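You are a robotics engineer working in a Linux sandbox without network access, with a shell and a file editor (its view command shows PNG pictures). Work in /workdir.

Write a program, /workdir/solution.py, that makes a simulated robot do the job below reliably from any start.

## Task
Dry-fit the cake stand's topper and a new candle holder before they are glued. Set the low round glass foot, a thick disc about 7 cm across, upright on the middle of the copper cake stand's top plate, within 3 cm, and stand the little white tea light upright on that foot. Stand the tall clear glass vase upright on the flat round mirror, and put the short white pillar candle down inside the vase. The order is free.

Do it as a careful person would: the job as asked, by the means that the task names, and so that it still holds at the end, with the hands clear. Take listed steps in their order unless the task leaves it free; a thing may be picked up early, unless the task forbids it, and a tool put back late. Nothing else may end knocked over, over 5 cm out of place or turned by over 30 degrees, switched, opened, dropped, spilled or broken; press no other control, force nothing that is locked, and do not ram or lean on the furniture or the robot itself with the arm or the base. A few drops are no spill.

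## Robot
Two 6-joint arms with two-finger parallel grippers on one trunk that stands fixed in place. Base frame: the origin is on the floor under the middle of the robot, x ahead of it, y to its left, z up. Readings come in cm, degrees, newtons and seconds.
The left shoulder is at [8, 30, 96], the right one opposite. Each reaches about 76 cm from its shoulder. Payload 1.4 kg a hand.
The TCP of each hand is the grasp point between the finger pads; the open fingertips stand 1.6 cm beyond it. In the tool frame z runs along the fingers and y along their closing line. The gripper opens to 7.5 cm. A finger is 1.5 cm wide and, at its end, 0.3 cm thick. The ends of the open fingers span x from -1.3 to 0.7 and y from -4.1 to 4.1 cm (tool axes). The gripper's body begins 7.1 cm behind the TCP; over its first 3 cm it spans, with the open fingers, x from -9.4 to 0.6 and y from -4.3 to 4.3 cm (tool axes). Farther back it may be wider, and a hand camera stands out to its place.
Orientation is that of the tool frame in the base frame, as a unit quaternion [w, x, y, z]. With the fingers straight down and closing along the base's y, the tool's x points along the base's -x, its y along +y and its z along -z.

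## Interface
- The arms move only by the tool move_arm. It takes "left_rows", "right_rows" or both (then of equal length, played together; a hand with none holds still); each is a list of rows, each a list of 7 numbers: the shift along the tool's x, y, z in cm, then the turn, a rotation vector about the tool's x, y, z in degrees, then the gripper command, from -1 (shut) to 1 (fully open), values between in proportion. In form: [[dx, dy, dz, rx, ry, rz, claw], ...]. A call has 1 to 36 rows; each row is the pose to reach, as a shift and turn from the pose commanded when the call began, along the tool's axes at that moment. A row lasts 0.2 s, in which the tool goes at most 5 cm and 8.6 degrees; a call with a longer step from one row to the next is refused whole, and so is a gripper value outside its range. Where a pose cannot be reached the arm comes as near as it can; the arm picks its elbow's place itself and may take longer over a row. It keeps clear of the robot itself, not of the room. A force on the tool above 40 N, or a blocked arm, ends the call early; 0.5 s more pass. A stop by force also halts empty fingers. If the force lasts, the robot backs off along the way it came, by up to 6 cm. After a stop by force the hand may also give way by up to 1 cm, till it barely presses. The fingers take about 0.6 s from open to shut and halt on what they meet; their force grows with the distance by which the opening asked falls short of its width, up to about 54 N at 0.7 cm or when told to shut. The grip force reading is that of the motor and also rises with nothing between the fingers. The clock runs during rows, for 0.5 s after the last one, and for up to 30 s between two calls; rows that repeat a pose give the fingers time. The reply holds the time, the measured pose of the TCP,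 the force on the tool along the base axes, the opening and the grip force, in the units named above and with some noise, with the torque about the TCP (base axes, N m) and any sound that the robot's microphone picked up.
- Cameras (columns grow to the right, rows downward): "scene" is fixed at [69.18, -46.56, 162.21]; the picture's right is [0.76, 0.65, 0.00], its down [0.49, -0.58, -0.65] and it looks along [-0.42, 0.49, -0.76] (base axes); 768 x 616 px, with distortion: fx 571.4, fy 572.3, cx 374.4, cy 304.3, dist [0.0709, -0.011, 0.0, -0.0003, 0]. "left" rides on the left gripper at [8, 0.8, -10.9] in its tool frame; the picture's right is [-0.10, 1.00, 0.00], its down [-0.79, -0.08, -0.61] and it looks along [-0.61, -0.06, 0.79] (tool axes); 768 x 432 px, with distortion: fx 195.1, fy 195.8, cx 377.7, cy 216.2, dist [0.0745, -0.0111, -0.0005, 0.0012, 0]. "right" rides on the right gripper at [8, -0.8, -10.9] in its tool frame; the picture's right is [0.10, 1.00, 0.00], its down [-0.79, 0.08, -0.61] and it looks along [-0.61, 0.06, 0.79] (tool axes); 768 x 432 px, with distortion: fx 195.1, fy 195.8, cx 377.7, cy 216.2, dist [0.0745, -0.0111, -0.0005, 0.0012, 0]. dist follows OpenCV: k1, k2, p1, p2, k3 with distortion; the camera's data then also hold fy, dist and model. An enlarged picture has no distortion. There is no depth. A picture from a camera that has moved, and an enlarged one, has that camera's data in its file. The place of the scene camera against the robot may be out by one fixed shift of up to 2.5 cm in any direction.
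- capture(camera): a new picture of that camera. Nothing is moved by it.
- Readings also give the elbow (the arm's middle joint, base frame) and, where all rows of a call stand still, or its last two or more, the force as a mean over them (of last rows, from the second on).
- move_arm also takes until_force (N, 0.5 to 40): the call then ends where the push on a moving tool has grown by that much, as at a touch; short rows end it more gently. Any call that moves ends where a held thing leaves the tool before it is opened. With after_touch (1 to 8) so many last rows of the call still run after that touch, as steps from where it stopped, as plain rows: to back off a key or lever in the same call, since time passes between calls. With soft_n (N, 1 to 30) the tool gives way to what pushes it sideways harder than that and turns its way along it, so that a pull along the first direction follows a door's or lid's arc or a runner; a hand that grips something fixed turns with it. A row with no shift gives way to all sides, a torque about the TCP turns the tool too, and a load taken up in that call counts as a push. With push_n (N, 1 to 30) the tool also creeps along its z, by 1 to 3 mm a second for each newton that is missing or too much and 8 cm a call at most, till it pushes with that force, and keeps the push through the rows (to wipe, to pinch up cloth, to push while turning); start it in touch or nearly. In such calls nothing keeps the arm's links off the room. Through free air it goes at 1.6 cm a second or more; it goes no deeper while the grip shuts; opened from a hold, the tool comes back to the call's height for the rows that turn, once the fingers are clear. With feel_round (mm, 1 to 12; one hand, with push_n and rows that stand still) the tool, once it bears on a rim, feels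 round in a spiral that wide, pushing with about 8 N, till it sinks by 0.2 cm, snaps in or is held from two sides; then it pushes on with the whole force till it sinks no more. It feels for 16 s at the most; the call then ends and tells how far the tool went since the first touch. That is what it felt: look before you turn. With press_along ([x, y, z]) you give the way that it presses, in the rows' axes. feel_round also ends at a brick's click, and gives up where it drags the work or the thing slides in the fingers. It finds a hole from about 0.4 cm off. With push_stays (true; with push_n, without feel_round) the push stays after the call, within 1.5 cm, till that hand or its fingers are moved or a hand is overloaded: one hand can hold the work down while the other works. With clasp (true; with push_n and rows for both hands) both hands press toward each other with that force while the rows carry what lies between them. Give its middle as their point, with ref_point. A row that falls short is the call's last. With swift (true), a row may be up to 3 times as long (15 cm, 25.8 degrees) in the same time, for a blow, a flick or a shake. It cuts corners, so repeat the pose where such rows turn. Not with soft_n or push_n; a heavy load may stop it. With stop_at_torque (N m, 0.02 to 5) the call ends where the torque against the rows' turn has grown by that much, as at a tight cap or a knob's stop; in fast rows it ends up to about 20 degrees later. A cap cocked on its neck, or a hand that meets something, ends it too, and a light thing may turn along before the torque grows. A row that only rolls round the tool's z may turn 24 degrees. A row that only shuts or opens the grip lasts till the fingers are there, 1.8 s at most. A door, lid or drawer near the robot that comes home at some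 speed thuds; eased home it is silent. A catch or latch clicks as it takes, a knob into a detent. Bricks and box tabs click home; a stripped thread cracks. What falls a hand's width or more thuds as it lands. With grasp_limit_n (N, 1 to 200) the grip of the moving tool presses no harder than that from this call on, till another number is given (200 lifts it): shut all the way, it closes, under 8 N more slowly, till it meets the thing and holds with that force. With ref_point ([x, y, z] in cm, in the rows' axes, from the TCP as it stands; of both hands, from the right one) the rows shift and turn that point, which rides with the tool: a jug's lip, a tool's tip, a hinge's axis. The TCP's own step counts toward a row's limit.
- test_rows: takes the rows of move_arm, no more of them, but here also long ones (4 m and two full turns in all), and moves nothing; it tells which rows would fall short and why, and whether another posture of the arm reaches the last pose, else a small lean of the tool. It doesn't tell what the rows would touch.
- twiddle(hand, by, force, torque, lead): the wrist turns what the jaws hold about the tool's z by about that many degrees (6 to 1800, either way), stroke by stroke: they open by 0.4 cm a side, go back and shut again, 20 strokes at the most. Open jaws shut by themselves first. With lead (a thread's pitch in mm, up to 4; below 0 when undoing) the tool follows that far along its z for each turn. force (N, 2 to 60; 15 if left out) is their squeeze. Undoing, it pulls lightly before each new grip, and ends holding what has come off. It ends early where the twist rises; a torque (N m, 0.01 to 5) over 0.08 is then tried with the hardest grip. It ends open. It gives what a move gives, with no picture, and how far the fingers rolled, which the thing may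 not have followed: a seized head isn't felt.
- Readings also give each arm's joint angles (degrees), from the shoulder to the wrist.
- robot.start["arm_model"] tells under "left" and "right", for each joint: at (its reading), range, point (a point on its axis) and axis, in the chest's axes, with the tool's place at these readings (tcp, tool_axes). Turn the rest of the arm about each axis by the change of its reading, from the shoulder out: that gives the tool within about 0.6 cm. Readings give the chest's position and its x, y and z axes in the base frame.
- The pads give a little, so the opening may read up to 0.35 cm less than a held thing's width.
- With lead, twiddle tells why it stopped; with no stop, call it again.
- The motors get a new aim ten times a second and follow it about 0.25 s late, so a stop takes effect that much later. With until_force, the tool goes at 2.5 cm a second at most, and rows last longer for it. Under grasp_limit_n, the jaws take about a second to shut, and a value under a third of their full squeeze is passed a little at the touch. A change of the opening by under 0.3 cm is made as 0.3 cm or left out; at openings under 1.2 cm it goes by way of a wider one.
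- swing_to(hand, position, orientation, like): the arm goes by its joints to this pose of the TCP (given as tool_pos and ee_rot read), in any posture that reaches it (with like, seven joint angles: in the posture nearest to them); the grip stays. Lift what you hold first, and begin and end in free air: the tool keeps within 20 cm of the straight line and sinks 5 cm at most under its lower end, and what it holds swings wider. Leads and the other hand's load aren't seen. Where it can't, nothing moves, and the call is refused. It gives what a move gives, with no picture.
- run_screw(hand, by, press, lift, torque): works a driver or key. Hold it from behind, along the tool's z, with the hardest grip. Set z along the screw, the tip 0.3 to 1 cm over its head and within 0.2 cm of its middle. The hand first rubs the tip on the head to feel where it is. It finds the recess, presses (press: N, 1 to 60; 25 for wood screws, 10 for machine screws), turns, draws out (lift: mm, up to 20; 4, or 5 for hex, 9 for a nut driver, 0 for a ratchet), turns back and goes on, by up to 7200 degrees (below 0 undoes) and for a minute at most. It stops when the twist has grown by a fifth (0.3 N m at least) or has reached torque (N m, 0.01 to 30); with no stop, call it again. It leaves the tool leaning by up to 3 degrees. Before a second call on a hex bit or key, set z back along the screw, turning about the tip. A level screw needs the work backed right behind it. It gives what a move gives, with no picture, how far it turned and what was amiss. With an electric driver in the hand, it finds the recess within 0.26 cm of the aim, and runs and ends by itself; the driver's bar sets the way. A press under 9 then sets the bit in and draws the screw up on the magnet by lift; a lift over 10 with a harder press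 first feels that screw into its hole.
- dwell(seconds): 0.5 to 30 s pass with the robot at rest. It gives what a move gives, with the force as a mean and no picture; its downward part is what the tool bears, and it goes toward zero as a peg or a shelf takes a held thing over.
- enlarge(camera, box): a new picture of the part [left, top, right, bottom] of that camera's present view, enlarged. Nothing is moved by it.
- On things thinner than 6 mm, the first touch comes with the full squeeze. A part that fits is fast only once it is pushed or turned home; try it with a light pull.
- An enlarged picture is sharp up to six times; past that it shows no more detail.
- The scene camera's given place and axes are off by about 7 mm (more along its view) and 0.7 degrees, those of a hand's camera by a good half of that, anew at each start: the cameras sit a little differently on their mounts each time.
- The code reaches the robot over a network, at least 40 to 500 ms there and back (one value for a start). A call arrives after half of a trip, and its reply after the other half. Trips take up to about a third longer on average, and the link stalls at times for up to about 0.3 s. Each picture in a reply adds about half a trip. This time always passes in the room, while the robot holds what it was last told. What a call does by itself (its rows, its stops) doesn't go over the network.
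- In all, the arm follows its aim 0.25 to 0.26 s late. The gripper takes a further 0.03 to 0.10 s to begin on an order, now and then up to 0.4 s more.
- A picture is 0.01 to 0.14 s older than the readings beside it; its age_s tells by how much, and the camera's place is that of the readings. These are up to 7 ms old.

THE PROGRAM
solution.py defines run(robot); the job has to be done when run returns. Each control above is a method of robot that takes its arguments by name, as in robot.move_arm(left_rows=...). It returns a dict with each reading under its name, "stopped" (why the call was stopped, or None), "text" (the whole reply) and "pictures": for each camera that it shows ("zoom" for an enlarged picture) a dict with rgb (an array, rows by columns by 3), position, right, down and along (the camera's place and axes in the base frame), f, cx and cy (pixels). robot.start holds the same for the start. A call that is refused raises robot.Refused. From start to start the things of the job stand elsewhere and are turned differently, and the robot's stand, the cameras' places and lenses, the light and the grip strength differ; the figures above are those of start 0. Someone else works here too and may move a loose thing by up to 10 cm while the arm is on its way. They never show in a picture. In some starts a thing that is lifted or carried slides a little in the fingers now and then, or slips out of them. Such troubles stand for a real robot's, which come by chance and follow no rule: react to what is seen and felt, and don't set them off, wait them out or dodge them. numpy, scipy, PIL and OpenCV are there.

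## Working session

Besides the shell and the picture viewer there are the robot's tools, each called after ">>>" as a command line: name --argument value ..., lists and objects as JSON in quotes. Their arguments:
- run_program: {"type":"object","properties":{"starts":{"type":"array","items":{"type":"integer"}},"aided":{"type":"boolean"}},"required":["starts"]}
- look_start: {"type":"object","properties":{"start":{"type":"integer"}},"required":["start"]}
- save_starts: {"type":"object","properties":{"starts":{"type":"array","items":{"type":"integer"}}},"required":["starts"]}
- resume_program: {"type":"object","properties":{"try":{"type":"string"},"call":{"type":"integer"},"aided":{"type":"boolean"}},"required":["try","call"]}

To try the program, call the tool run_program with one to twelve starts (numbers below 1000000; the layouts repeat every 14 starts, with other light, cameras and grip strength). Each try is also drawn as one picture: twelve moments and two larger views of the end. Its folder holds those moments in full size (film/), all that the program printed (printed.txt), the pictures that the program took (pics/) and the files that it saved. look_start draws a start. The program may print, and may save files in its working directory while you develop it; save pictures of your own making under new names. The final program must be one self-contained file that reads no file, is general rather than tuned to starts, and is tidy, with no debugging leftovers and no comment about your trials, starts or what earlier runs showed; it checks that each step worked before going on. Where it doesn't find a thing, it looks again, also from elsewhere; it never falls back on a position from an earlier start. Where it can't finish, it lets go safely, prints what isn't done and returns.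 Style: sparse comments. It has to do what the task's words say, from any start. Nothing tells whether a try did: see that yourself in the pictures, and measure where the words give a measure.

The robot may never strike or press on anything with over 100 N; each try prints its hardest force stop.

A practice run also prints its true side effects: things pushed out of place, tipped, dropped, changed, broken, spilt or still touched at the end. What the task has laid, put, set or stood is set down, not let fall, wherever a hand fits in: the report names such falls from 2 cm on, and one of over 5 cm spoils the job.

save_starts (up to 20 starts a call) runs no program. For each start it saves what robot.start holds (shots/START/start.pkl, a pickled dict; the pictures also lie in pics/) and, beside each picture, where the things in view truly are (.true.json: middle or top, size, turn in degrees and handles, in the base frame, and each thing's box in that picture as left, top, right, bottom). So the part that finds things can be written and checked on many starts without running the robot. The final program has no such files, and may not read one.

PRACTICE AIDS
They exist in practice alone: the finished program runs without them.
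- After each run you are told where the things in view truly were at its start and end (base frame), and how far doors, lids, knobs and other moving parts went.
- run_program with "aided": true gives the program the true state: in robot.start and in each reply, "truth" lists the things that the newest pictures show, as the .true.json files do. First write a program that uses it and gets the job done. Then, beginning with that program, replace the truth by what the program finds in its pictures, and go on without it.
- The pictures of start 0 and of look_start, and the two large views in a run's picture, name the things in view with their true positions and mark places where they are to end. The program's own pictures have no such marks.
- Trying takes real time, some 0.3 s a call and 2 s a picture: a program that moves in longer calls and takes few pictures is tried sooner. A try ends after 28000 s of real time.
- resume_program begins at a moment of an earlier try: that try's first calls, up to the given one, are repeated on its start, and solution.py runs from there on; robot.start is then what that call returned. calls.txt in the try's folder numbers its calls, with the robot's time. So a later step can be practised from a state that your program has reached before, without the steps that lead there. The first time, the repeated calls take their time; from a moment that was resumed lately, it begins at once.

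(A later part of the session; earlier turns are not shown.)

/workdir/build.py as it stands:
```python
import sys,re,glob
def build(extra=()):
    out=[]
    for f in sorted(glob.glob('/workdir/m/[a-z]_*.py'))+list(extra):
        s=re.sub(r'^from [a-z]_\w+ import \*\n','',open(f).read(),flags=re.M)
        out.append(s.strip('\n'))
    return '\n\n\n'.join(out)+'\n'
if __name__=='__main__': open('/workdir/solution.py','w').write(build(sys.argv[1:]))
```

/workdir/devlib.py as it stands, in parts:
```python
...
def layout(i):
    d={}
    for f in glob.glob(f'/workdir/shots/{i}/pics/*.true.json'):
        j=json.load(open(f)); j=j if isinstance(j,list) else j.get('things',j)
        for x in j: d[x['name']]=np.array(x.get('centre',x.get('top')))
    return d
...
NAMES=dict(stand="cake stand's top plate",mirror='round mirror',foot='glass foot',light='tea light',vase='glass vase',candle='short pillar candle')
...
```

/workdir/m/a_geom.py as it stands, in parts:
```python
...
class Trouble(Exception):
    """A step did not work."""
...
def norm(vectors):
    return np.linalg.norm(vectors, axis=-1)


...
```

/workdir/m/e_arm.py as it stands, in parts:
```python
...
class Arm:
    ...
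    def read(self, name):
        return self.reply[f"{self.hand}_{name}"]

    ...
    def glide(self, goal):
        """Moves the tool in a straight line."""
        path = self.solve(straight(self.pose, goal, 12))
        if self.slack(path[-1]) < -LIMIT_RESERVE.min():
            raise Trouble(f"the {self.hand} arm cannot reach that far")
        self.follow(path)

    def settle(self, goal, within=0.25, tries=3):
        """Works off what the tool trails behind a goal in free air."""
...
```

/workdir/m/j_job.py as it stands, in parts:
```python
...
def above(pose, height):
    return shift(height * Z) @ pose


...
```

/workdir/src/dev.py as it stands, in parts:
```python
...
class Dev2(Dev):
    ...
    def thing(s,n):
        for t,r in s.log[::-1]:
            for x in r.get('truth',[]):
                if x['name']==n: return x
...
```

```bash
cd /workdir && cat m/f_plan.py m/g_calib.py
```

```text
from e_arm import *
# ---------------------------------------------------------------- choosing how to move a thing

HEADINGS = turn(Z, np.radians(np.arange(0, 360, 10)))
HOVER = 2.8


@dataclass
class Grip:
    """How a thing is taken: a point of the tool is brought to a point of the thing."""
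    on_tool: tuple
    on_thing: list                  # the choices
    best_pitch: float
    opening: float
    width: tuple                    # least and most that the fingers read while they hold it
    force: float
    rise: float                     # how far above the grasp the hand comes and goes

    def choices(self):
        """Tool poses in the thing's frame, and what each costs."""
        for point, pitch in itertools.product(self.on_thing, range(-10, 61, 5)):
            cost = ((pitch - self.best_pitch) / 15) ** 2
            yield shift(point) @ downward(0, np.radians(pitch)) @ shift(np.negative(self.on_tool)), cost


GRIPS = {
    "vase": Grip((-1.2, 0, -1.2), [(0, 3.95, 17.7), (0, -3.95, 17.7)], 20, 3.4, (0.15, 1.2), 200, 5.5),
    "pillar candle": Grip((-0.2, 0, 1.3), [(0, 0, 7.9)], 25, OPEN, (4.9, 6.1), 200, 4.2),
    "glass foot": Grip((0.3, 0, 1.6), [(0, 0, 0.1)], 15, OPEN, (6.5, 7.3), 30, 4.5),
    "tea light": Grip((0, 0, 1.3), [(0, 0, 0.9)], 15, 5.8, (3.1, 4.1), 20, 4.5),
}


@dataclass
class Move:
    cost: float
    thing: Thing
    arm: Arm = None
    grasp: np.ndarray = None        # the tool in the thing's frame


def stance_costs(arm, tools, rise, opening, touched, held=None):
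    """What it costs to stand at each tool pose and to rise from it; infinite where the arm can't."""
    joints = arm.solve(shift(np.linspace(0, rise, 3)[:, None] * Z)[:, None] @ tools)
    reserve = np.degrees(arm.slack(joints).min(0))
    able = reserve > 1
    costs = np.full(len(tools), np.inf)
    if able.any():
        joints = joints[:, able]
        body, fingers = arm.bulk(joints, opening)
        gap = np.minimum(arm.room.gaps(body, [held]).min((0, 2)), arm.room.gaps(fingers, touched, table=False).min((0, 2)) + 0.5)
        stretch = (40 - np.degrees(joints[..., 2].min(0))).clip(0)
        costs[able] = (np.where(gap > 0.7, (4 - gap).clip(0) ** 2, np.inf) + ((8 - reserve[able]).clip(0) / 5) ** 2
                       + (stretch / 12) ** 2 + joints[0, :, 4] ** 2 + 0.5 * joints[0, :, 5] ** 2)
    return costs


def release_poses(support, grasps):
    """Tool poses that let go of a thing on the support, and how far above them the thing clears its top."""
    seated = shift(support.place + support.seat * Z) @ grasps
    short = np.clip(support.place[2] + support.mouth - seated[..., 2, 3].min(), 0, None)
    return shift(short * Z) @ seated, support.height + HOVER - support.seat - short


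def best_release(arm, thing, support, grasp):
    """The cost of setting the thing on the support with this grasp, and the grasp turned to its best heading."""
    tools, rise = release_poses(support, HEADINGS @ grasp)
    touched = [thing, support, arm.room.goals.get(support)]
    costs = stance_costs(arm, tools, rise, GRIPS[thing.name].opening, touched, thing)
    return costs.min(), HEADINGS[costs.argmin()] @ grasp


def best_move(arms, thing):
    grip, best = GRIPS[thing.name], Move(np.inf, thing)
    for arm, (grasp, cost) in itertools.product(arms, sorted(grip.choices(), key=lambda choice: choice[1])):
        if cost < best.cost:
            costs = cost + stance_costs(arm, thing.pose @ HEADINGS @ grasp, grip.rise, grip.opening, [thing])
            if costs.min() < best.cost:
                costs += best_release(arm, thing, arm.room.goals[thing], grasp)[0]
            if costs.min() < best.cost:
                best = Move(costs.min(), thing, arm, HEADINGS[costs.argmin()] @ grasp)
    return best


def next_move(arms, room):
    """The first move of the order that leaves the hands the most room."""
    known = {}

    def cheapest():
        undone = tuple(room.undone())
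        if undone and undone not in known:
            options = []
            for thing in undone:
                support, pose = room.goals[thing], thing.pose
                if support not in undone:
                    move = best_move(arms, thing)
                    thing.pose = shift(support.place + support.seat * Z)
                    options.append((min(move.cost, 100) + 0.99 * cheapest()[0], move))
                    thing.pose = pose
            known[undone] = min(options, key=lambda option: (option[1].arm is None, option[0]))
        return known.get(undone, (0, None))

    return cheapest()[1]
from d_view import *
from f_plan import *
# ---------------------------------------------------------------- where the cameras truly are, by the table's grain

CELL = 0.125
TABLE_CELLS = grid(np.arange(15, 95, CELL), np.arange(-50, 50, CELL), [TABLE])[:, :, 0]
PATCH = 18


def grain(view):
    """The fine pattern of the table top as from above, and where the view shows it sharply enough."""
    span = norm(TABLE_CELLS - view.eye)
    seen = view.shows(TABLE_CELLS) & (span ** 2 / (view.eye[2] - TABLE) < 0.5 * view.focal[0])
    light = view.sample(view.light() @ np.float32([0.15, 0.4, 0.45]), view.project(TABLE_CELLS))
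    mask = seen.astype(np.float32)
    fine, coarse = (cv2.GaussianBlur(light * mask, (0, 0), s) / (cv2.GaussianBlur(mask, (0, 0), s) + 1e-6)
                    for s in (1.3, 5))
    return np.tanh((fine - coarse) * mask / 0.03), seen


def peak_offset(before, top, after):
    return 0.5 * (after - before) / (2 * top - before - after + 1e-9)


def match_grain(chart, view, reach):
    """Pairs of table points: where the view puts a patch of grain, and where the chart has it."""
    pattern, seen = grain(view)
    whole = ndimage.minimum_filter(seen, 2 * PATCH + 1, mode="constant")
    padded, pairs = np.pad(chart, reach), []
    for i, j in np.argwhere(whole[::PATCH, ::PATCH]) * PATCH:
        patch = pattern[i - PATCH:i + PATCH + 1, j - PATCH:j + PATCH + 1]
        fit = cv2.matchTemplate(padded[i - PATCH:i + PATCH + 2 * reach + 1, j - PATCH:j + PATCH + 2 * reach + 1],
                                patch, cv2.TM_CCOEFF_NORMED)
        a, b = np.unravel_index(fit.argmax(), fit.shape)
        if fit[a, b] > 0.45 and 0 < min(a, b) and max(a, b) < 2 * reach:
            moved = [a + peak_offset(*fit[a - 1:a + 2, b]) - reach, b + peak_offset(*fit[a, b - 1:b + 2]) - reach, 0]
            pairs.append([TABLE_CELLS[i, j], TABLE_CELLS[i, j] + CELL * np.array(moved)])
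    pairs = np.array(pairs).reshape(-1, 2, 3)
    if len(pairs) < 8:
        return pairs[:0]
    _, agree = cv2.findHomography(pairs[:, 0, :2], pairs[:, 1, :2], cv2.RANSAC, 0.3, maxIters=5000)
    return pairs[agree.ravel() > 0]


def on_table(pose, rays):
    along = rays @ pose[:3, :3].T
    return pose[:3, 3] + along * (TABLE - pose[2, 3]) / along[:, 2:]


class Shot:
    """A picture from a hand camera, tied to the chart of the table."""
    WANDER = np.radians([0.25, 0.25, 0.3, 0.5, 0.5, 0.5])
    OFFSET = np.radians([1, 1, 1.5, 3, 3, 3])

    def __init__(self, arm):
        self.arm, self.offset = arm, arm.offset
        self.picture = arm.robot.capture(camera=arm.hand)["pictures"][arm.hand]
        self.read = arm.solve(given_pose(self.picture) @ inv(arm.given_mount))
        self.own_parts = placed(inv(arm.pose), np.vstack(arm.bulk(arm.joints)))
        self.rays = self.points = np.zeros((0, 3))

    def camera(self, offset):
        return self.arm.tool(self.read + offset) @ self.arm.mount

    def view(self):
        return View(self.picture, self.camera(self.offset), placed(self.arm.tool(self.read + self.offset), self.own_parts))

    def misses(self, offset, points):
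        local = apply(inv(self.camera(offset)), points)
        miss = (local / norm(local)[:, None] - self.rays) / 0.003
        return (miss / (1 + (miss ** 2).sum(1, keepdims=True) / 4) ** 0.3).ravel()

    def tie(self, chart, reaches, spread):
        """Finds the joint offsets that lay the picture on the chart; tells whether that worked."""
        first = self.offset
        for reach in reaches:
            view = self.view()
            pairs = match_grain(chart, view, reach)
            self.rays, self.points = view.rays(pairs[:, 0]), pairs[:, 1]
            self.offset = least_squares(lambda offset: np.r_[self.misses(offset, self.points),
                                                             (offset - self.arm.usual_offset) / spread],
                                        self.offset, x_scale=0.01).x
        if len(self.points) < 25:
            self.offset = first
        return len(self.points) >= 25


def adjust(given, charted, shots):
    """Fits the scene camera's pose and all the shots' offsets together; the chart was drawn from the pose charted."""
    scene_rays = [apply(inv(charted), shot.points) for shot in shots]
    groups = [[k for k, shot in enumerate(shots) if shot.arm is arm] for arm in dict.fromkeys(shot.arm for shot in shots)]

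    def misses(x):
        pose, offsets = given @ twist(x[:6]), x[6:].reshape(-1, 6)
        parts = [x[:3] / 1.5, x[3:6] / np.radians(0.6)]
        parts += [shot.misses(offset, on_table(pose, rays)) for shot, offset, rays in zip(shots, offsets, scene_rays)]
        for group in groups:
            usual = offsets[group].mean(0)
            parts += [usual / Shot.OFFSET, ((offsets[group] - usual) / Shot.WANDER).ravel()]
        return np.concatenate(parts)

    first = np.concatenate([untwist(inv(given) @ charted)] + [shot.offset for shot in shots])
    x = least_squares(misses, first, x_scale="jac", max_nfev=25).x
    for shot, offset in zip(shots, x[6:].reshape(-1, 6)):
        shot.offset = offset
    for group in groups:
        arm = shots[group[0]].arm
        arm.offset = arm.usual_offset = np.mean([shots[k].offset for k in group], 0)
    return given @ twist(x[:6])


FINGER_EDGE = np.array([[0.7, 1.1, -2.4], [0.7, 0.7, -1.0], [0.7, 0.2, 1.55], [0.7, 0, 1.6], [-0.3, 0, 1.6], [-3.1, 0, -1.3]])


def measure_mount(arm, views):
    """Moves the hand camera's mount until the open fingers lie where the views, all from the given mount, show them."""
    line = resample(FINGER_EDGE, np.linspace(0, 1, 41)) + [0, OPEN / 2, 0]
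    lines = np.array([line, line * [1, -1, 1]])
    points, steps = (lines[:, 1:] + lines[:, :-1]).reshape(-1, 3) / 2, np.diff(lines, axis=1).reshape(-1, 3)

    def score(moves, leeway):
        return np.mean([view.support(points - moves[:, None], steps, 0, leeway)[0] for view in views], 0)

    move = climb(score, np.full(3, 0.4), (0.16, 0.08, 0.04), 600)
    if score(move[None], 0.08)[0] > 0.3:
        arm.mount = shift(move) @ arm.given_mount
```

```bash
cd /workdir && cat m/h_find.py m/i_eyes.py
```

```text
from g_calib import *
# ---------------------------------------------------------------- finding things by their outlines

def strokes(outline, poses, eye, count):
    """Short strokes along a thing's outline as seen from the eye, for each of its poses."""
    local = apply(inv(poses), eye[None])[:, 0]
    away, above = norm(local[:, :2])[:, None] + 1e-6, local[:, 2:]
    frames = poses @ turn(Z, np.arctan2(local[:, 1], local[:, 0]))
    points, steps, tints = [], [], []
    for tint, profile in outline:
        r, z = np.array(profile, float).T
        grazing = np.arccos(np.clip((r[:-1] + np.diff(r) / np.diff(z) * (above - z[:-1])) / away, -1, 1))
        angles = np.c_[np.pi * (above < z[0]), grazing.repeat(2, 1), np.pi * (above > z[-1])]
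        blend = resample(np.eye(2 * len(r)), np.linspace(0, 1, count * max(2, 2 * len(r) - 1) + 1)).T
        r, z, angles = r.repeat(2) @ blend, z.repeat(2) @ blend, angles @ blend
        half = np.stack([r * np.cos(angles), r * np.sin(angles), z + 0 * angles], -1)
        line = apply(frames, np.concatenate([half, half[:, -2::-1] * [1, -1, 1]], 1))
        points.append(line[:, :-1])
        steps.append(np.diff(line, axis=1))
        tints.append(np.full(line.shape[1] - 1, tint))
    return np.concatenate(points, 1), np.concatenate(steps, 1), np.concatenate(tints)


def likeness(thing, poses, views, leeway):
    """How well the views bear out the thing at each pose; a pose that they hardly show gets little."""
    count = int(np.clip(2.5 / leeway, 4, 16))
    fit, shown = np.sum([view.support(*strokes(thing.outline, poses, view.eye, count), leeway) for view in views], 0)
    return fit / (shown + 0.3 * np.sqrt(len(views)))


def sightings(thing, views, places, count):
    """The best fits of the upright thing on a grid of places, as (likeness, place), the best first."""
    coarse = np.concatenate([likeness(thing, shift(part), views, 0.5)
                             for part in np.array_split(places.reshape(-1, 3), places.size // 6000 + 1)])
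    coarse = coarse.reshape(places.shape[:2])
    peaks = coarse == ndimage.maximum_filter(coarse, 5)
    found = []
    for place in places[peaks][np.argsort(-coarse[peaks])[:count]]:
        move = climb(lambda moves, leeway: likeness(thing, shift(place + moves @ [X, Y]), views, leeway),
                     np.full(2, 0.5), (0.25, 0.12), 25)
        place = place + move @ [X, Y]
        found.append((sum(likeness(thing, shift([place]), views, leeway)[0] for leeway in (0.25, 0.12)) / 2, place))
    return sorted(found, key=lambda sighting: -sighting[0])


def patch(middle, reach):
    steps = np.arange(-reach, reach + 0.4, 0.8)
    return middle + grid(steps, steps, [0])[:, :, 0]


def fit_closely(thing, view, sure):
    """Puts a thing where one close view shows it; a camera that is unsure of its place may also be off in height."""
    move = climb(lambda moves, leeway: likeness(thing, shift(moves) @ thing.pose, [view], leeway),
                 np.array([0.3, 0.3, 1e-3 if sure else 0.25]), (0.2, 0.1, 0.05), 80)
    if likeness(thing, shift([move]) @ thing.pose, [view], 0.1)[0] > 0.8 * thing.least:
        thing.pose = shift(move) @ thing.pose


def measure_hold(arm, view):
    """Finds how the load lies in the fingers; tells whether it is seen there."""
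    def holds(moves):
        return shift(moves[:, :3]) @ turn(moves[:, 3:] @ [X, Y]) @ arm.hold

    def score(moves, leeway):
        return likeness(arm.load, arm.pose @ holds(moves), [view], leeway)

    move = climb(score, np.array([0.4, 0.15, 0.5, 0.03, 0.07]), (0.4, 0.2, 0.1, 0.05), 200)[None]
    seen = score(move, 0.1)[0] > 0.6 * arm.load.least
    if seen:
        arm.hold = holds(move)[0]
    return seen
from h_find import *
# ---------------------------------------------------------------- looking

WORK_BOX = grid([22, 80], [-42, 44], [TABLE, TABLE + 14]).reshape(-1, 3)
WORK_PLACES = grid(np.arange(22, 82, 0.8), np.arange(-42, 50, 0.8), [TABLE])[:, :, 0]
FINGER_BOX = grid([-3, 3], [-6, 6], [-2.5, 3]).reshape(-1, 3)
OUTLOOKS = {"right": [(5, 36, 107, 22, -30), (35, 40, 105, 22, 0), (30, 44, 106, 28, 60), (55, 44, 106, 28, 50)],
            "left": [(30, 38, 108, 28, 0), (50, 40, 106, 28, -10), (50, 44, 106, 30, -60), (60, 48, 106, 32, -70)]}


class Eyes:
    def __init__(self, robot, room, arms):
        self.robot, self.room, self.arms = robot, room, arms
        self.given = self.pose = given_pose(robot.start["pictures"]["scene"])
        self.chart = None

    def scene_view(self, points=WORK_BOX, zoom=2.4):
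        picture = self.robot.capture(camera="scene")["pictures"]["scene"]
        cover = np.vstack([part for arm in self.arms for part in arm.bulk(arm.joints)])
        return enlarged(self.robot, "scene", View(picture, self.pose, cover), points, zoom)

    def hand_view(self, arm):
        """A picture from where the arm stands; it also tells the arm where that truly is."""
        shot = Shot(arm)
        arm.sure = shot.tie(self.chart, (16, 4), 2 * Shot.WANDER if arm.load else Shot.WANDER)
        arm.offset = shot.offset
        return shot.view()

    def close_view(self, arm, view, thing):
        return enlarged(self.robot, arm.hand, view, thing.box(2), 1)

    def survey(self):
        """Lifts the arms one by one, ties all cameras to the table's grain and finds the things."""
        shots, wide = [], []
        for arm in self.arms:
            arm.set_fingers(0)
            arm.rise()
            arm.set_fingers(OPEN)
            tips = []
            for outlook in OUTLOOKS[arm.hand]:
                arm.travel(arm.outlook(*outlook))
                shots.append(Shot(arm))
                wide.append(enlarged(self.robot, arm.hand, shots[-1].view(), WORK_BOX, 2))
                tips.append(enlarged(self.robot, arm.hand, View(shots[-1].picture, arm.given_mount), FINGER_BOX, 1))
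            arm.park()
            measure_mount(arm, tips)
            scene = self.scene_view()
            chart = grain(scene)[0]
            tied = [shot for shot in shots if shot.tie(chart, (56, 10, 4), Shot.OFFSET)]
            if not any(shot.arm is arm for shot in tied):
                raise Trouble(f"the {arm.hand} camera cannot be tied to the table")
            scene.pose = self.pose = adjust(self.given, self.pose, tied)
            views = [scene] + [view.seen_from(shot.view()) for shot, view in zip(shots, wide) if shot in tied]
            self.search(self.room.stand, views)
        self.chart = sum(grain(view)[0] for view in [scene, *views])
        for thing in self.room.things:
            self.search(thing, views)

    def look_around(self, arms):
        """Views of the whole table from above; the arms end parked."""
        views = []
        for arm in self.arms:
            arm.park()
        for arm in arms:
            arm.set_fingers(OPEN)
            for outlook in OUTLOOKS[arm.hand]:
                arm.travel(arm.outlook(*outlook))
                view = self.hand_view(arm)
                if arm.sure:
                    views.append(enlarged(self.robot, arm.hand, view, WORK_BOX, 2))
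            arm.park()
        return [self.scene_view(), *views]

    def best_sighting(self, thing, views, grids):
        """The likeness and place of the best fit that leaves room for the other things."""
        others = [other for other in self.room.things if other.pose is not None and other not in
                  (thing, self.room.goals.get(thing)) and self.room.goals.get(other) is not thing]
        found = [sighting for places in grids for sighting in sightings(thing, views, places, min(12, len(places) // 4))]
        free = [(fit, place) for fit, place in found
                if all(norm(place - other.place) > 0.8 * (thing.bulk[0][0] + other.bulk[0][0]) for other in others)]
        return max(free, key=lambda sighting: sighting[0], default=(0, None))

    def search(self, thing, views):
        """Looks for a thing all over the table and on its goal."""
        support, grids = self.room.goals.get(thing), [WORK_PLACES]
        if support and support.pose is not None:
            grids.append(patch(support.place + support.seat * Z, support.radius))
        fit, place = self.best_sighting(thing, views, grids)
        thing.pose = shift(place) if fit > thing.least else None

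    def locate(self, thing, views, reach=2.4):
        """Looks for a thing near its last place; tells whether it is seen."""
        fit, place = self.best_sighting(thing, views, [patch(thing.place, reach)])
        if fit > thing.least:
            thing.pose = shift(place)
        return fit > thing.least

    def notice_moves(self, things, views):
        """Follows things that someone has moved across the table; tells whether there were any."""
        moved = False
        for thing in things:
            here = self.best_sighting(thing, views, [patch(thing.place, 1.6)])[0]
            if here < 1.3 * thing.least:
                fit, place = self.best_sighting(thing, views, [patch([*thing.place[:2], TABLE], 12)])
                if fit > max(thing.least, 1.6 * here):
                    thing.pose, moved = shift(place), True
        return moved
```

```bash
cd /workdir && cat m/j_job.py dev/rec.py dev/trace.py dev/raw.py devlib.py t.py mont.py
```

```text
from i_eyes import *
# ---------------------------------------------------------------- the job

def above(pose, height):
    return shift(height * Z) @ pose


class Job:
    def __init__(self, robot):
        self.room = Room()
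        self.arms = [Arm(robot, hand, self.room) for hand in HANDS]
        self.eyes = Eyes(robot, self.room, self.arms)

    def inspect(self, arm, thing):
        """Looks at a thing from close by and at the tall ones around it; tells whether all stand as they did."""
        room, eyes = self.room, self.eyes
        wide = eyes.hand_view(arm)
        close, scene = eyes.close_view(arm, wide, thing), eyes.scene_view()
        tall = [other for other in (room.vase, room.candle) if other not in (thing, arm.load) and other in room.undone()]
        still = not eyes.notice_moves(tall, [wide, scene])
        if eyes.locate(thing, [close, scene]):
            fit_closely(thing, close, arm.sure)
            return still
        if eyes.notice_moves([thing], [enlarged(arm.robot, arm.hand, wide, thing.box(11), 2), scene]):
            return False
        raise Trouble(f"the {thing.name} is not where it was")

    def take(self, move):
        """Picks a thing up; tells whether it did, or has found that things were moved."""
        arm, thing, grip = move.arm, move.thing, GRIPS[move.thing.name]
        arm.set_fingers(grip.opening)
        arm.travel(above(thing.pose @ move.grasp, grip.rise))
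        arm.settle(above(thing.pose @ move.grasp, grip.rise), 0.5)
        if not self.inspect(arm, thing):
            return False
        goal = thing.pose @ move.grasp
        arm.glide(above(goal, grip.rise - 1.2))
        arm.settle(above(goal, grip.rise - 1.2))
        arm.glide(goal)
        if norm((arm.pose - goal)[:3, 3]) > 1.2:
            raise Trouble(f"the fingers did not get round the {thing.name}")
        arm.settle(goal, tries=2)
        hold = inv(arm.pose) @ thing.pose
        arm.set_fingers(0, grip.force)
        self.check_grip(arm, thing)
        hold[1, 3] = inv(move.grasp)[1, 3]
        arm.load, arm.hold = thing, hold
        lifted = above(arm.pose, 3)
        arm.glide(lifted)
        arm.settle(lifted, 0.5)
        self.check_grip(arm, thing)
        return True

    def check_grip(self, arm, thing):
        least, most = GRIPS[thing.name].width
        if not least < arm.read("grip_width") < most:
            raise Trouble(f"the fingers do not hold the {thing.name}")

    def look_at_load(self, arm):
        self.check_grip(arm, arm.load)
        arm.load.pose = arm.pose @ arm.hold
        view = self.eyes.close_view(arm, Shot(arm).view(), arm.load)
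        measure_hold(arm, view)

    def bring(self, arm, support):
        """Carries the load over the support; gives the pose that sets it down and the height of the hand above that."""
        for _ in range(4):
            cost, grasp = best_release(arm, arm.load, support, inv(arm.hold))
            if cost == np.inf:
                break
            arm.travel(above(*release_poses(support, grasp)))
            arm.settle(above(*release_poses(support, grasp)), 0.5)
            before = arm.hold
            self.look_at_load(arm)
            if self.inspect(arm, support):
                return release_poses(support, grasp @ before @ inv(arm.hold))
        raise Trouble(f"the {arm.load.name} cannot be brought to the {support.name}")

    def put(self, arm, goal, rise):
        """Lowers the load till its weight is off the arm, lets go and lifts the hand."""
        thing = arm.load
        arm.glide(above(goal, rise - 1.2))
        arm.settle(above(goal, rise - 1.2))
        arm.glide(above(goal, 0.2))
        if arm.pose[2, 3] > goal[2, 3] + 2:
            arm.glide(above(goal, rise))
            raise Trouble(f"the {thing.name} does not go down")
        if thing is not self.room.candle:
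            arm.lag = np.zeros(6)
            arm.glide(above(goal, -0.3))
        self.check_grip(arm, thing)
        self.let_go(arm)

    def let_go(self, arm):
        thing, grip, pose = arm.load, GRIPS[arm.load.name], arm.pose
        thing.pose = shift((pose @ arm.hold)[:3, 3])
        arm.set_fingers(min(grip.opening, arm.read("grip_width") + (0.85 if thing is self.room.candle else 3)))
        if thing is self.room.candle:
            arm.set_fingers(4.8)
        arm.load, arm.lag = None, np.zeros(6)
        arm.glide(above(pose, grip.rise))

    def carry_out(self, move):
        arm, thing, support = move.arm, move.thing, self.room.goals[move.thing]
        for other in self.arms:
            if other is not arm:
                other.park()
        if self.take(move):
            self.look_at_load(arm)
            self.put(arm, *self.bring(arm, support))
            thing.pose[2, 3] = support.place[2] + support.seat
            arm.set_fingers(OPEN)
            views = [self.eyes.close_view(arm, self.eyes.hand_view(arm), thing), self.eyes.scene_view(thing.box(6), 1)]
            if not (self.eyes.locate(thing, views) and thing.stands_on(support)):
                raise Trouble(f"the {thing.name} is not seen on the {support.name}")

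    def work(self):
        self.eyes.survey()
        for _ in range(8):
            if not self.room.undone():
                break
            try:
                self.carry_out(next_move(self.arms, self.room))
            except Trouble as trouble:
                print(trouble)
                if any(arm.load for arm in self.arms) or "seen on" not in str(trouble):
                    return
        for arm in self.arms:
            arm.park()


def run(robot):
    Job(robot).work()
import pickle, time, traceback
np.set_printoptions(linewidth=200, suppress=True, precision=2)
class Recorder:
    def __init__(s, robot):
        s.robot = robot; s.start = robot.start; s.Refused = robot.Refused; s.log = [('start', {}, robot.start)]; s.notes = []
    def __getattr__(s, name):
        def call(**kw):
            r = getattr(s.robot, name)(**kw); s.log.append((name, kw, r)); return r
        return call
    def note(s, tag, **kw): s.notes.append((len(s.log) - 1, tag, kw))
    def truth(s, n):
        for _, _, r in s.log[::-1]:
            for x in r.get('truth', []):
                if x['name'] == n: return np.array(x.get('centre', x.get('top')))
    def save(s): pickle.dump((s.log, s.notes), open('log.pkl', 'wb'))
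TRUE={'cake stand':"cake stand's top plate",'mirror':'round mirror','vase':'glass vase','pillar candle':'short pillar candle','glass foot':'glass foot','tea light':'tea light'}
MID={'cake stand':21.6,'mirror':.3,'vase':9,'pillar candle':4.7,'glass foot':1.22,'tea light':1.8}
REC=None; LINES=[]
def say(*a): LINES.append(f'[{len(REC.log)-1}] '+' '.join(str(x) for x in a))
def tru(thing):
    for _,_,r in REC.log[::-1]:
        for x in r.get('truth',[]):
            if x['name']==TRUE.get(thing.name) and (thing.name!='mirror' or 'top' in x): return np.array(x.get('centre',x.get('top')))-Z*MID[thing.name],x.get('tilt')
    return None,None
def pack(v): return (cv2.imencode('.jpg',v.rgb,[1,97])[1],v.focal,v.centre,v.dist,None if v.filled is None else v.filled>0,v.pose,v.cover)
def wrap(owner,name,after):
    old=getattr(owner,name) if owner else globals()[name]
    def new(*a,**k):
        pre=getattr(after,'pre',lambda *a,**k:None)(*a,**k); r=old(*a,**k); after(r,pre,*a,**k); return r
    setattr(owner,name,new) if owner else globals().__setitem__(name,new)
def a_sight(r,pre,s,thing,views,grids):
    n=grids[0].shape[0]; say('  sight',thing.name,'n',n,'views',len(views),'fit %.2f'%r[0],r[1],'each',np.array([likeness(thing,shift([r[1]]),[v],.15)[0] for v in views]) if r[1] is not None else '','true',*tru(thing))
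    if n<50: REC.note('sight',thing=thing.name,views=[pack(v) for v in views],place=r[1],n=n,truth=tru(thing),fit=r[0])
wrap(Eyes,'best_sighting',a_sight)
def a_close(r,pre,thing,view,sure): say('  close',thing.name,sure,thing.place-pre,'%.2f'%likeness(thing,thing.pose[None],[view],.1)[0])
a_close.pre=lambda thing,view,sure: thing.place.copy()
wrap(None,'fit_closely',a_close)
def a_hold(r,pre,arm,view):
    P=arm.pose@arm.hold; say('  hold',arm.load.name,r,untwist(arm.hold@inv(pre))*[1,1,1,57,57,57],'%.2f'%likeness(arm.load,P[None],[view],.1)[0],'at',P[:3,3],'tilt %.1f'%np.degrees(np.arccos(min(1,P[2,2]))),'true',*tru(arm.load),'w',arm.read('grip_width'))
    REC.note('hold',thing=arm.load.name,view=pack(view),tool=arm.pose,before=pre,after=arm.hold,truth=tru(arm.load))
a_hold.pre=lambda arm,view: arm.hold.copy()
wrap(None,'measure_hold',a_hold)
def a_move(r,pre,arms,room):
    if r and r.arm: say('MOVE',r.thing.name,r.arm.hand,'cost %.1f'%r.cost,'pitch %.0f'%np.degrees(-np.arcsin(r.grasp[2,0])),'head %.0f'%np.degrees(np.arctan2(-r.grasp[0,1],r.grasp[1,1])))
    else: say('MOVE none',r and r.thing.name)
wrap(None,'next_move',a_move)
def a_glide(r,pre,arm,goal,*a,**k): say('   glide err',arm.pose[:3,3]-goal[:3,3],'z %.1f'%goal[2,3],'F',arm.read('wrist_force'))
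wrap(Arm,'glide',a_glide)
def a_settle(r,pre,arm,goal,*a,**k): say('   settle err',arm.pose[:3,3]-goal[:3,3],'rot %.1f'%np.degrees(norm(untwist(inv(goal)@arm.pose)[3:])))
wrap(Arm,'settle',a_settle)
def a_fing(r,pre,arm,*a,**k): say('   fingers',a,arm.read('grip_width'),arm.read('grip_force'),'moved',arm.pose[:3,3]-pre,'THUD' if 'heard' in arm.reply['text'] else '')
a_fing.pre=lambda arm,*a,**k: arm.pose[:3,3]
wrap(Arm,'set_fingers',a_fing)
def a_route(r,pre,arm,goal): g=arm.gaps(resample(r,np.linspace(0,1,40))).min(-1); say('   route',arm.hand,'gaps %.1f %.1f %.1f'%(g[0],g.min(),g[-1]))
wrap(Arm,'route',a_route)
def a_tie(r,pre,s,*a): say('   tie',len(s.points),(s.arm.tool(s.read+s.offset)-s.arm.tool(s.read+pre))[:3,3])
a_tie.pre=lambda s,*a: s.offset
wrap(Shot,'tie',a_tie)
_init=Trouble.__init__
def _tr(s,*a): _init(s,*a); say('TROUBLE',*a,'|',REC.log[-1][2].get('stopped'))
Trouble.__init__=_tr
_run=run
def run(robot):
    global REC
    REC=Recorder(robot); t0=time.process_time()
    try: _run(REC)
    finally:
        open('trace.txt','w').write('\n'.join(LINES)+f'\ncpu {time.process_time()-t0:.0f}\n')
        REC.log=[(n,k,{a:b for a,b in r.items() if a!='pictures' or i==0}) for i,(n,k,r) in enumerate(REC.log)]; REC.save()
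import numpy as np
from scipy.spatial.transform import Rotation
np.set_printoptions(linewidth=200, suppress=True, precision=2)
class Raw:
    def __init__(s,robot,hand,g): s.robot=robot; s.h=hand; s.r=robot.start; s.g=g; s.p0=np.array(s.r[hand+'_tool_pos'])
    @property
    def R(s): return Rotation.from_quat(np.roll(s.r[s.h+'_ee_rot'],-1)).as_matrix()
    def go(s,d=(0,0,0),g=None,n=None,name='glass foot',**k):
        """d: forward, along the closing line, up"""
        if g is not None: s.g=g
        y=s.R[:,1]; f=np.cross(y,[0,0,1]); w=s.R.T@(d[0]*f+d[1]*y+d[2]*np.array([0,0,1.])); n=n or max(2,int(np.linalg.norm(w))+1)
        s.r=s.robot.move_arm(**{s.h+'_rows':[[*(w*(i+1)/n),0,0,0,s.g] for i in range(n)]},**k); r=s.r
        print(d,'g',s.g,np.array(r[s.h+'_tool_pos'])-s.p0,'w',r[s.h+'_grip_width'],r[s.h+'_grip_force'],'F',r[s.h+'_wrist_force'],[(x['centre'],x['tilt']) for x in r.get('truth',[]) if x['name']==name],r['stopped'] or '')
    def zoom(s,box=(230,150,530,350)): s.robot.enlarge(camera=s.h,box=list(box))
import sys, json, glob, pickle
sys.path.insert(0,'/workdir/m')
import numpy as np
np.set_printoptions(linewidth=200,suppress=True,precision=2)
def layout(i):
    d={}
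    for f in glob.glob(f'/workdir/shots/{i}/pics/*.true.json'):
        j=json.load(open(f)); j=j if isinstance(j,list) else j.get('things',j)
        for x in j: d[x['name']]=np.array(x.get('centre',x.get('top')))
    return d
class Stub:
    def __init__(s,i): s.start=pickle.load(open(f'/workdir/shots/{i}/start.pkl','rb'))
def load(run): return pickle.load(open(f'/workdir/runs/{run}/log.pkl','rb'))
def cmdtrace(log):
    """(call, hand, commanded joints, measured joints)"""
    from b_kin import solve_joints, shift, turn, Rotation
    def rd(r,h):
        T=shift(r[h+'_tool_pos']); T[:3,:3]=Rotation.from_quat(np.roll(r[h+'_ee_rot'],-1)).as_matrix(); return T
    aim={h:rd(log[0][2],h) for h in ('left','right')}; out=[]
    for i,(n,kw,r) in enumerate(log):
        for h,b in (('left',np.array([6,30,96])),('right',np.array([6,-30,96]))):
            if h+'_rows' in kw:
                w=np.array(kw[h+'_rows'][-1]); aim[h]=aim[h]@shift(w[:3])@turn(np.radians(w[3:6]))
                out.append((i,h,np.degrees(solve_joints(b,aim[h])),np.degrees(solve_joints(b,rd(r,h))),aim[h][:3,3].copy(),r))
                if r['stopped']: aim[h]=rd(r,h)
    return out
def rq(r,h):
    q=np.array(r[h+'_joint angles'])[[0,1,3,4,5,6]]; q[4]-=90
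    return q*([-1,1,1,1,-1,-1] if h=='left' else 1)
def mkview(v,pose,cover=()):
    from d_view import View
    return View({'rgb':v[0],'f':v[1][0],'cx':v[2][0],'cy':v[2][1]},pose,cover,v[3] if len(v)>3 else None)
class Start:
    def __init__(s,log): s.start=log[0][2]
NAMES=dict(stand="cake stand's top plate",mirror='round mirror',foot='glass foot',light='tea light',vase='glass vase',candle='short pillar candle')
SIZE=dict(stand=(10.2,23),mirror=(6.4,.3),foot=(3.6,2.5),light=(1.9,3.6),vase=(4.1,18),candle=(2.9,9.4))
def cached(n):
    c=pickle.load(open(f'/workdir/cache/{n}.pkl','rb'))
    c['views']=[mkview(*c['scene'])]+[mkview(*s) for s in c['shots']]
    c['hv']={k:mkview(*v[0]) for k,v in c['hover'].items()}
    c['T']={k:np.r_[c['truth'][v][:2],76] for k,v in NAMES.items()}
    for k in OTHERS: c['T'][k]=other(n,k)
    return c
def crop(v,p,name,size=300,lines=(),gain=1,pad=1.5):
    import cv2
    from a_geom import grid
    r,h=SIZE[name]; P=v.project(p+grid([-1,1],[-1,1],[0,1]).reshape(-1,3)*[r+pad,r+pad,h]); m=(P.min(0)+P.max(0))/2; s=size/min(3000,(P.max(0)-P.min(0)).max())
    M=np.c_[np.eye(2)*s,size/2-m*s]; im=cv2.warpAffine(v.rgb[...,::-1],M,(size,size),flags=cv2.INTER_CUBIC)
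    if gain!=1:
        med=np.median(im.reshape(-1,3),0); im=np.clip((im-med)*gain+150,0,255).astype(np.uint8)
    for L in lines:
        for q in v.project(L)*s+M[:,2]: cv2.circle(im,tuple(np.clip(q*16,-1e5,1e5).astype(int)),12,(0,200,0),-1,cv2.LINE_AA,4)
    return im
def things():
    from c_room import Thing
    return dict(stand=Thing('cake stand',[(4.4,0,21),(10.2,9.5,11.4),(8.1,21,22.9)],[(-.3,[(7.9,22.9)]),(-.3,[(9.7,11.2)])],21.6),
     mirror=Thing('round mirror',[(6.35,0,.3)],[(1,[(6.35,.3)])],.3),
     foot=Thing('glass foot',[(3.6,0,1.7),(2.2,1.7,2.45)],[(1,[(3.6,.25),(2.95,1.8),(2.1,2.5)]),(0,[(3.62,.06)])],2.45),
     light=Thing('tea light',[(1.9,0,1.7),(.5,1.7,3.6)],[(.5,[(1.9,.2),(1.9,1.8)]),(1,[(1.9,1.8)]),(.5,[(1.6,1.8)])]),
     vase=Thing('glass vase',[(4.1,0,18)],[(1,[(4.1,.1),(4.1,18)]),(.5,[(3.7,.7)]),(0,[(4,18)])],.9),
     candle=Thing('short pillar candle',[(2.9,0,9.4)],[(1,[(2.9,.2),(2.9,9.1)]),(1,[(2.88,9.1)]),(.5,[(1.95,8.7)])]),
     short=Thing('short holder',[(4.4,0,19.7)],[(-1,[(3.95,19.6)]),(.5,[(4.25,8.9),(4.25,19.5)])]),
     tall=Thing('tall holder',[(4.4,0,23.7)],[(-1,[(3.95,23.6)]),(.5,[(4.25,12.9),(4.25,23.5)])]),
     spool=Thing('spool',[(4.8,0,5.9)],[(-.5,[(4.7,5.8)]),(-.5,[(1.25,5.8)]),(.5,[(4.75,.1)])]))
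def gauged(n,p):
    x=pickle.load(open('/workdir/cache/gauge.pkl','rb'))[n]
    return np.r_[(p[:2]-[45,0])@np.array([[1,x[2]],[-x[2],1]])+[45,0]+x[:2],76]
OTHERS=dict(short='short candle holder',tall='tall candle holder',spool='ribbon spool')
SIZE.update(short=(4.3,19.6),tall=(4.3,23.6),spool=(4.7,5.8))
def other(n,name):
    L=layout(n); L0=layout(0)
    return np.r_[(L0[OTHERS[name]]-L0['round mirror']+L['round mirror'])[:2],76]
from devlib import *
from i_eyes import *
import time
for i in map(int,sys.argv[1:]):
    room=Room(); L=layout(i)
    for k,n in NAMES.items(): getattr(room,k).pose=shift([*L[n][:2],76])
    for t,k in zip(room.things,OTHERS): t.pose=shift(other(i,k))
    arms=[Arm(Stub(i),h,room) for h in HANDS]; txt=''; t0=time.time()
    if i%5==0: print([(round(a.gaps(a.solve(a.outlook(*o))).min(),1),round(np.degrees(a.slack(a.solve(a.outlook(*o)))))) for a in arms for o in OUTLOOKS[a.hand]])
    while room.undone():
        m=next_move(arms,room); su=room.goals[m.thing]
        if m.arm:
            z=m.grasp[:3,2]; c,g=best_release(m.arm,m.thing,su,m.grasp); hd=lambda g: np.degrees(np.arctan2(-g[0,1],g[1,1]))
            txt+=f' | {m.thing.name[-5:]} {m.arm.hand[0]} {m.cost:4.1f}({c:.1f}) p{np.degrees(np.arcsin(m.grasp[2,0])*-1):.0f} h{hd(m.grasp):.0f}>{hd(g):.0f}'
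            if m.thing is room.foot:
                q=m.arm.solve(shift(np.linspace(0,4.5,3)[:,None]*Z)@m.thing.pose@m.grasp); S=np.concatenate(m.arm.bulk(q,7.5),1); best=[]
                for t in room.things:
                    if t is not m.thing:
                        for r,b,tp in t.bulk:
                            gp=cylinder_gap(S,*t.place[:2],r,t.place[2]+b,t.place[2]+tp).min(0); best.append((round(gp.min(),1),t.name[-5:],tp,gp.argmin()))
                txt+=str([tuple(map(str,b)) for b in sorted(best)[:2]]).replace("'",'')
        else: txt+=f' | {m.thing.name} NONE'
        m.thing.pose=shift(su.place+su.seat*Z)
    print(i,txt,flush=True)
import sys,cv2,numpy as np
def mont(ims,out,cols=2,w=768):
    ims=[cv2.imread(i) if isinstance(i,str) else i for i in ims]
    ims=[cv2.resize(i,(w,int(i.shape[0]*w/i.shape[1])),interpolation=cv2.INTER_AREA if w<i.shape[1] else cv2.INTER_LINEAR) for i in ims]
    rows=[]
    for k in range(0,len(ims),cols):
        a=ims[k:k+cols]; h=max(i.shape[0] for i in a)
        a=[np.pad(i,((0,h-i.shape[0]),(0,0),(0,0))) for i in a]+[np.zeros((h,w,3),np.uint8)]*(cols-len(a))
        rows.append(np.hstack(a))
    cv2.imwrite(out,np.vstack(rows))
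if __name__=='__main__':
    mont(sys.argv[4:],sys.argv[1],int(sys.argv[2]),int(sys.argv[3]))
```

View /workdir/start0/pics/000_scene.png

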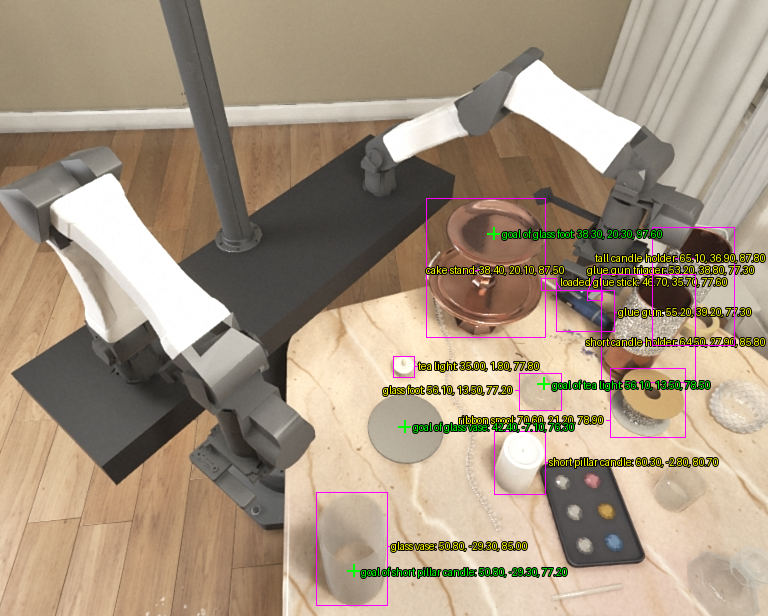

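```bash
cd /workdir && ls runs && cat o1 o2 && python3 -c "
from devlib import *
for i in range(14):
    L=layout(i); print(i,{k:tuple(np.round(L[v][:2]).astype(int).tolist()) for k,v in NAMES.items()})
print(layout(0))
"
```

```text
002_start0
003_start0
004_start4
005_start4
006_start4
007_start2
008_start2
008_start8
009_start11
010_start0
011_start2
012_start0
012_start1
012_start3
012_start4
012_start5
012_start6
012_start7
013_start5
013_start7
014_start10
014_start11
014_start12
014_start13
014_start2
014_start8
014_start9
015_start2
016_start2
017_start2
018_start2
[(np.float64(11.1), 11), (np.float64(10.7), 13), (np.float64(10.8), 21), (np.float64(8.2), 19), (np.float64(7.5), 16), (np.float64(11.0), 20), (np.float64(10.9), 24), (np.float64(10.6), 26)]
0  |  foot l  3.2(0.0) p20 h-80>-20[(1.9, stand, 11.4, 61), (2.7, stand, 22.9, 9)] | light l  0.6(0.0) p20 h-10>-20 | vase r  0.0(0.0) p20 h10>40 | andle l  1.0(0.0) p40 h-30>-50
1  |  foot l  4.9(0.0) p15 h-80>-20[(1.4, stand, 11.4, 61), (2.8, stand, 22.9, 9)] | light l  2.1(0.0) p15 h-10>-20 | vase r  0.0(0.0) p20 h20>40 | andle r  1.0(0.0) p40 h30>30
2  |  foot l  0.6(0.0) p20 h20>-20[(3.6, stand, 22.9, 9), (3.7, stand, 11.4, 44)] | light l  0.0(0.0) p15 h-60>-20 | vase r  0.0(0.0) p20 h-0>30 | andle r  1.0(0.0) p40 h30>30
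3  |  foot l 11.3(0.4) p10 h30>-20[(0.3, stand, 11.4, 44), (2.8, stand, 22.9, 9)] | light l  0.0(0.0) p15 h-40>-20 | vase r  0.0(0.0) p20 h10>40 | andle l  0.6(0.0) p35 h-10>-50
4  | vase r  0.0(0.0) p20 h10>40 | andle r  0.3(0.0) p25 h70>30 |  foot r  5.9(0.0) p40 h110>60[(2.7, stand, 11.4, 49), (4.6, vase, 18, 44)] | light l  5.9(0.0) p35 h-40>-20
[(np.float64(11.1), 11), (np.float64(10.7), 13), (np.float64(10.8), 21), (np.float64(8.3), 19), (np.float64(7.5), 16), (np.float64(9.7), 20), (np.float64(10.4), 24), (np.float64(10.6), 26)]
5  |  foot l 10.8(0.0) p25 h30>-20[(0.5, stand, 11.4, 44), (1.0, andle, 9.4, 62)] | light l  0.1(0.0) p20 h-40>-20 | vase r  0.4(0.0) p25 h-20>20 | andle l  2.0(0.0) p45 h-0>-50
6  |  foot l 10.8(2.9) p-10 h-110>100[(1.4, stand, 11.4, 61), (4.5, stand, 22.9, 4)] | light l  0.1(0.0) p15 h-40>-20 | vase r  0.0(0.0) p20 h10>40 | andle l  1.4(0.0) p40 h20>-50
7  | vase r  0.1(0.0) p25 h10>30 |  foot l 10.0(0.0) p35 h40>-0[(1.3, stand, 22.9, 9), (1.9, stand, 11.4, 44)] | light l  0.1(0.0) p20 h-50>-0 | andle l  5.1(0.0) p55 h-30>-30
8  |  foot l 11.2(0.0) p30 h-70>-20[(0.8, stand, 11.4, 61), (0.9, stand, 22.9, 10)] | light l  0.1(0.0) p20 h-50>-20 | vase r  1.4(0.0) p35 h-0>20 | andle l  2.1(0.0) p45 h-10>-50
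9  | vase r  0.0(0.0) p20 h-0>40 | andle r  0.2(0.0) p25 h10>30 |  foot l  2.1(0.0) p15 h-70>-20[(2.3, stand, 11.4, 61), (3.5, stand, 22.9, 9)] | light l  3.7(0.0) p40 h-50>-20
[(np.float64(11.1), 11), (np.float64(10.7), 13), (np.float64(10.8), 21), (np.float64(8.2), 19), (np.float64(7.5), 16), (np.float64(11.0), 20), (np.float64(10.9), 24), (np.float64(10.6), 26)]
10  |  foot l  8.7(0.0) p35 h-50>-20[(0.9, spool, 5.9, 44), (1.5, stand, 22.9, 9)] | light l  0.1(0.0) p15 h-30>-20 | vase r  0.0(0.0) p20 h-0>40 | andle r  0.8(0.0) p35 h10>30
11  |  foot l  2.4(0.2) p10 h40>-20[(2.3, andle, 9.4, 61), (2.3, stand, 11.4, 44)] | light l  0.5(0.0) p20 h-40>-20 | vase r  0.0(0.0) p20 h10>40 | andle l  0.7(0.1) p35 h-10>-50
12  |  foot l  9.2(0.0) p15 h50>-20[(0.6, andle, 9.4, 61), (0.7, stand, 11.4, 45)] | light l  1.2(0.0) p15 h-30>-20 | vase r  0.0(0.0) p20 h10>40 | andle l  0.6(0.0) p35 h-10>-50
13  |  foot l 11.6(0.0) p25 h-70>-20[(0.8, stand, 11.4, 61), (0.9, stand, 22.9, 10)] | light l  3.3(0.0) p20 h-10>-20 | vase r  0.0(0.0) p20 h-0>20 | andle l  3.9(0.0) p50 h-0>-50
0 {'stand': (38, 20), 'mirror': (42, -7), 'foot': (56, 14), 'light': (35, 2), 'vase': (51, -29), 'candle': (60, -3)}
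1 {'stand': (38, 20), 'mirror': (42, -7), 'foot': (55, 14), 'light': (36, 2), 'vase': (52, -15), 'candle': (63, -7)}
2 {'stand': (38, 20), 'mirror': (42, -7), 'foot': (54, 7), 'light': (29, -4), 'vase': (47, -24), 'candle': (64, -8)}
3 {'stand': (38, 20), 'mirror': (42, -7), 'foot': (53, 13), 'light': (35, 1), 'vase': (53, -27), 'candle': (59, 2)}
4 {'stand': (35, 17), 'mirror': (39, -11), 'foot': (46, 5), 'light': (33, -2), 'vase': (50, -29), 'candle': (53, -4)}
5 {'stand': (42, 17), 'mirror': (46, -11), 'foot': (59, 10), 'light': (35, -8), 'vase': (59, -24), 'candle': (62, 0)}
6 {'stand': (38, 20), 'mirror': (42, -7), 'foot': (50, 9), 'light': (32, -4), 'vase': (51, -27), 'candle': (64, 12)}
7 {'stand': (45, 27), 'mirror': (50, 0), 'foot': (63, 19), 'light': (33, -2), 'vase': (53, -19), 'candle': (70, 0)}
8 {'stand': (42, 17), 'mirror': (46, -11), 'foot': (60, 12), 'light': (32, -7), 'vase': (63, -26), 'candle': (62, -1)}
9 {'stand': (35, 17), 'mirror': (39, -11), 'foot': (54, 12), 'light': (32, -4), 'vase': (52, -30), 'candle': (51, 2)}
10 {'stand': (38, 20), 'mirror': (42, -7), 'foot': (64, 11), 'light': (32, -4), 'vase': (54, -30), 'candle': (54, 5)}
11 {'stand': (35, 17), 'mirror': (39, -11), 'foot': (52, 10), 'light': (32, -4), 'vase': (49, -30), 'candle': (55, -1)}
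12 {'stand': (38, 20), 'mirror': (42, -7), 'foot': (52, 10), 'light': (37, 2), 'vase': (50, -27), 'candle': (59, 2)}
13 {'stand': (42, 17), 'mirror': (46, -11), 'foot': (59, 10), 'light': (38, 0), 'vase': (56, -23), 'candle': (66, 3)}
{'glass foot': array([56.1, 13.5, 77.2]), "cake stand's top plate": array([38.3, 20.3, 97.6]), 'tea light': array([35. ,  1.8, 77.8]), "glass foot's top": array([56.1, 13.5, 78.5]), 'glass vase': array([ 50.8, -29.3,  85. ]), 'round mirror': array([42.4, -7.1, 76.3]), 'short pillar candle': array([60.3, -2.8, 80.7]), 'glue gun switch': array([50.2, 37.4, 79. ]), 'loaded glue stick': array([46.7, 35.7, 77.6]), 'glue gun': array([55.2, 39.2, 77.3]), 'glue gun trigger': array([53.2, 38.8, 77.3]), 'cake stand': array([38.4, 20.1, 87.5]), 'short candle holder': array([64.5, 27.9, 85.8]), 'wire stand': array([59.3, 35.8, 77.4]), 'tall candle holder': array([65.1, 36.9, 87.8]), 'ribbon spool': array([70.6, 21.2, 78.9])}
```

```bash
cd /workdir && python3 - <<'E'
import re
s=open('m/f_plan.py').read()
s=s.replace("""    rise: float                     # how far above the grasp the hand comes and goes
""","""    rise: float                     # how far above the grasp the hand comes and goes
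    press: float = 0.0              # how far beyond the table the fingertips are aimed
""")
s=s.replace("(6.5, 7.3), 30, 4.5)","(6.5, 7.3), 30, 4.5, press=0.8)")
open('m/f_plan.py','w').write(s)
s=open('m/j_job.py').read()
s=s.replace("""        arm.glide(goal)
        if norm((arm.pose - goal)[:3, 3]) > 1.2:
            raise Trouble(f"the fingers did not get round the {thing.name}")
        arm.settle(goal, tries=2)
""","""        arm.glide(above(goal, -grip.press))
        if norm((arm.pose - goal)[:3, 3]) > 1.2:
            raise Trouble(f"the fingers did not get round the {thing.name}")
        if not grip.press:
            arm.settle(goal, tries=2)
""")
open('m/j_job.py','w').write(s)
E
python3 build.py dev/rec.py dev/trace.py
```

```text
(no output)
```

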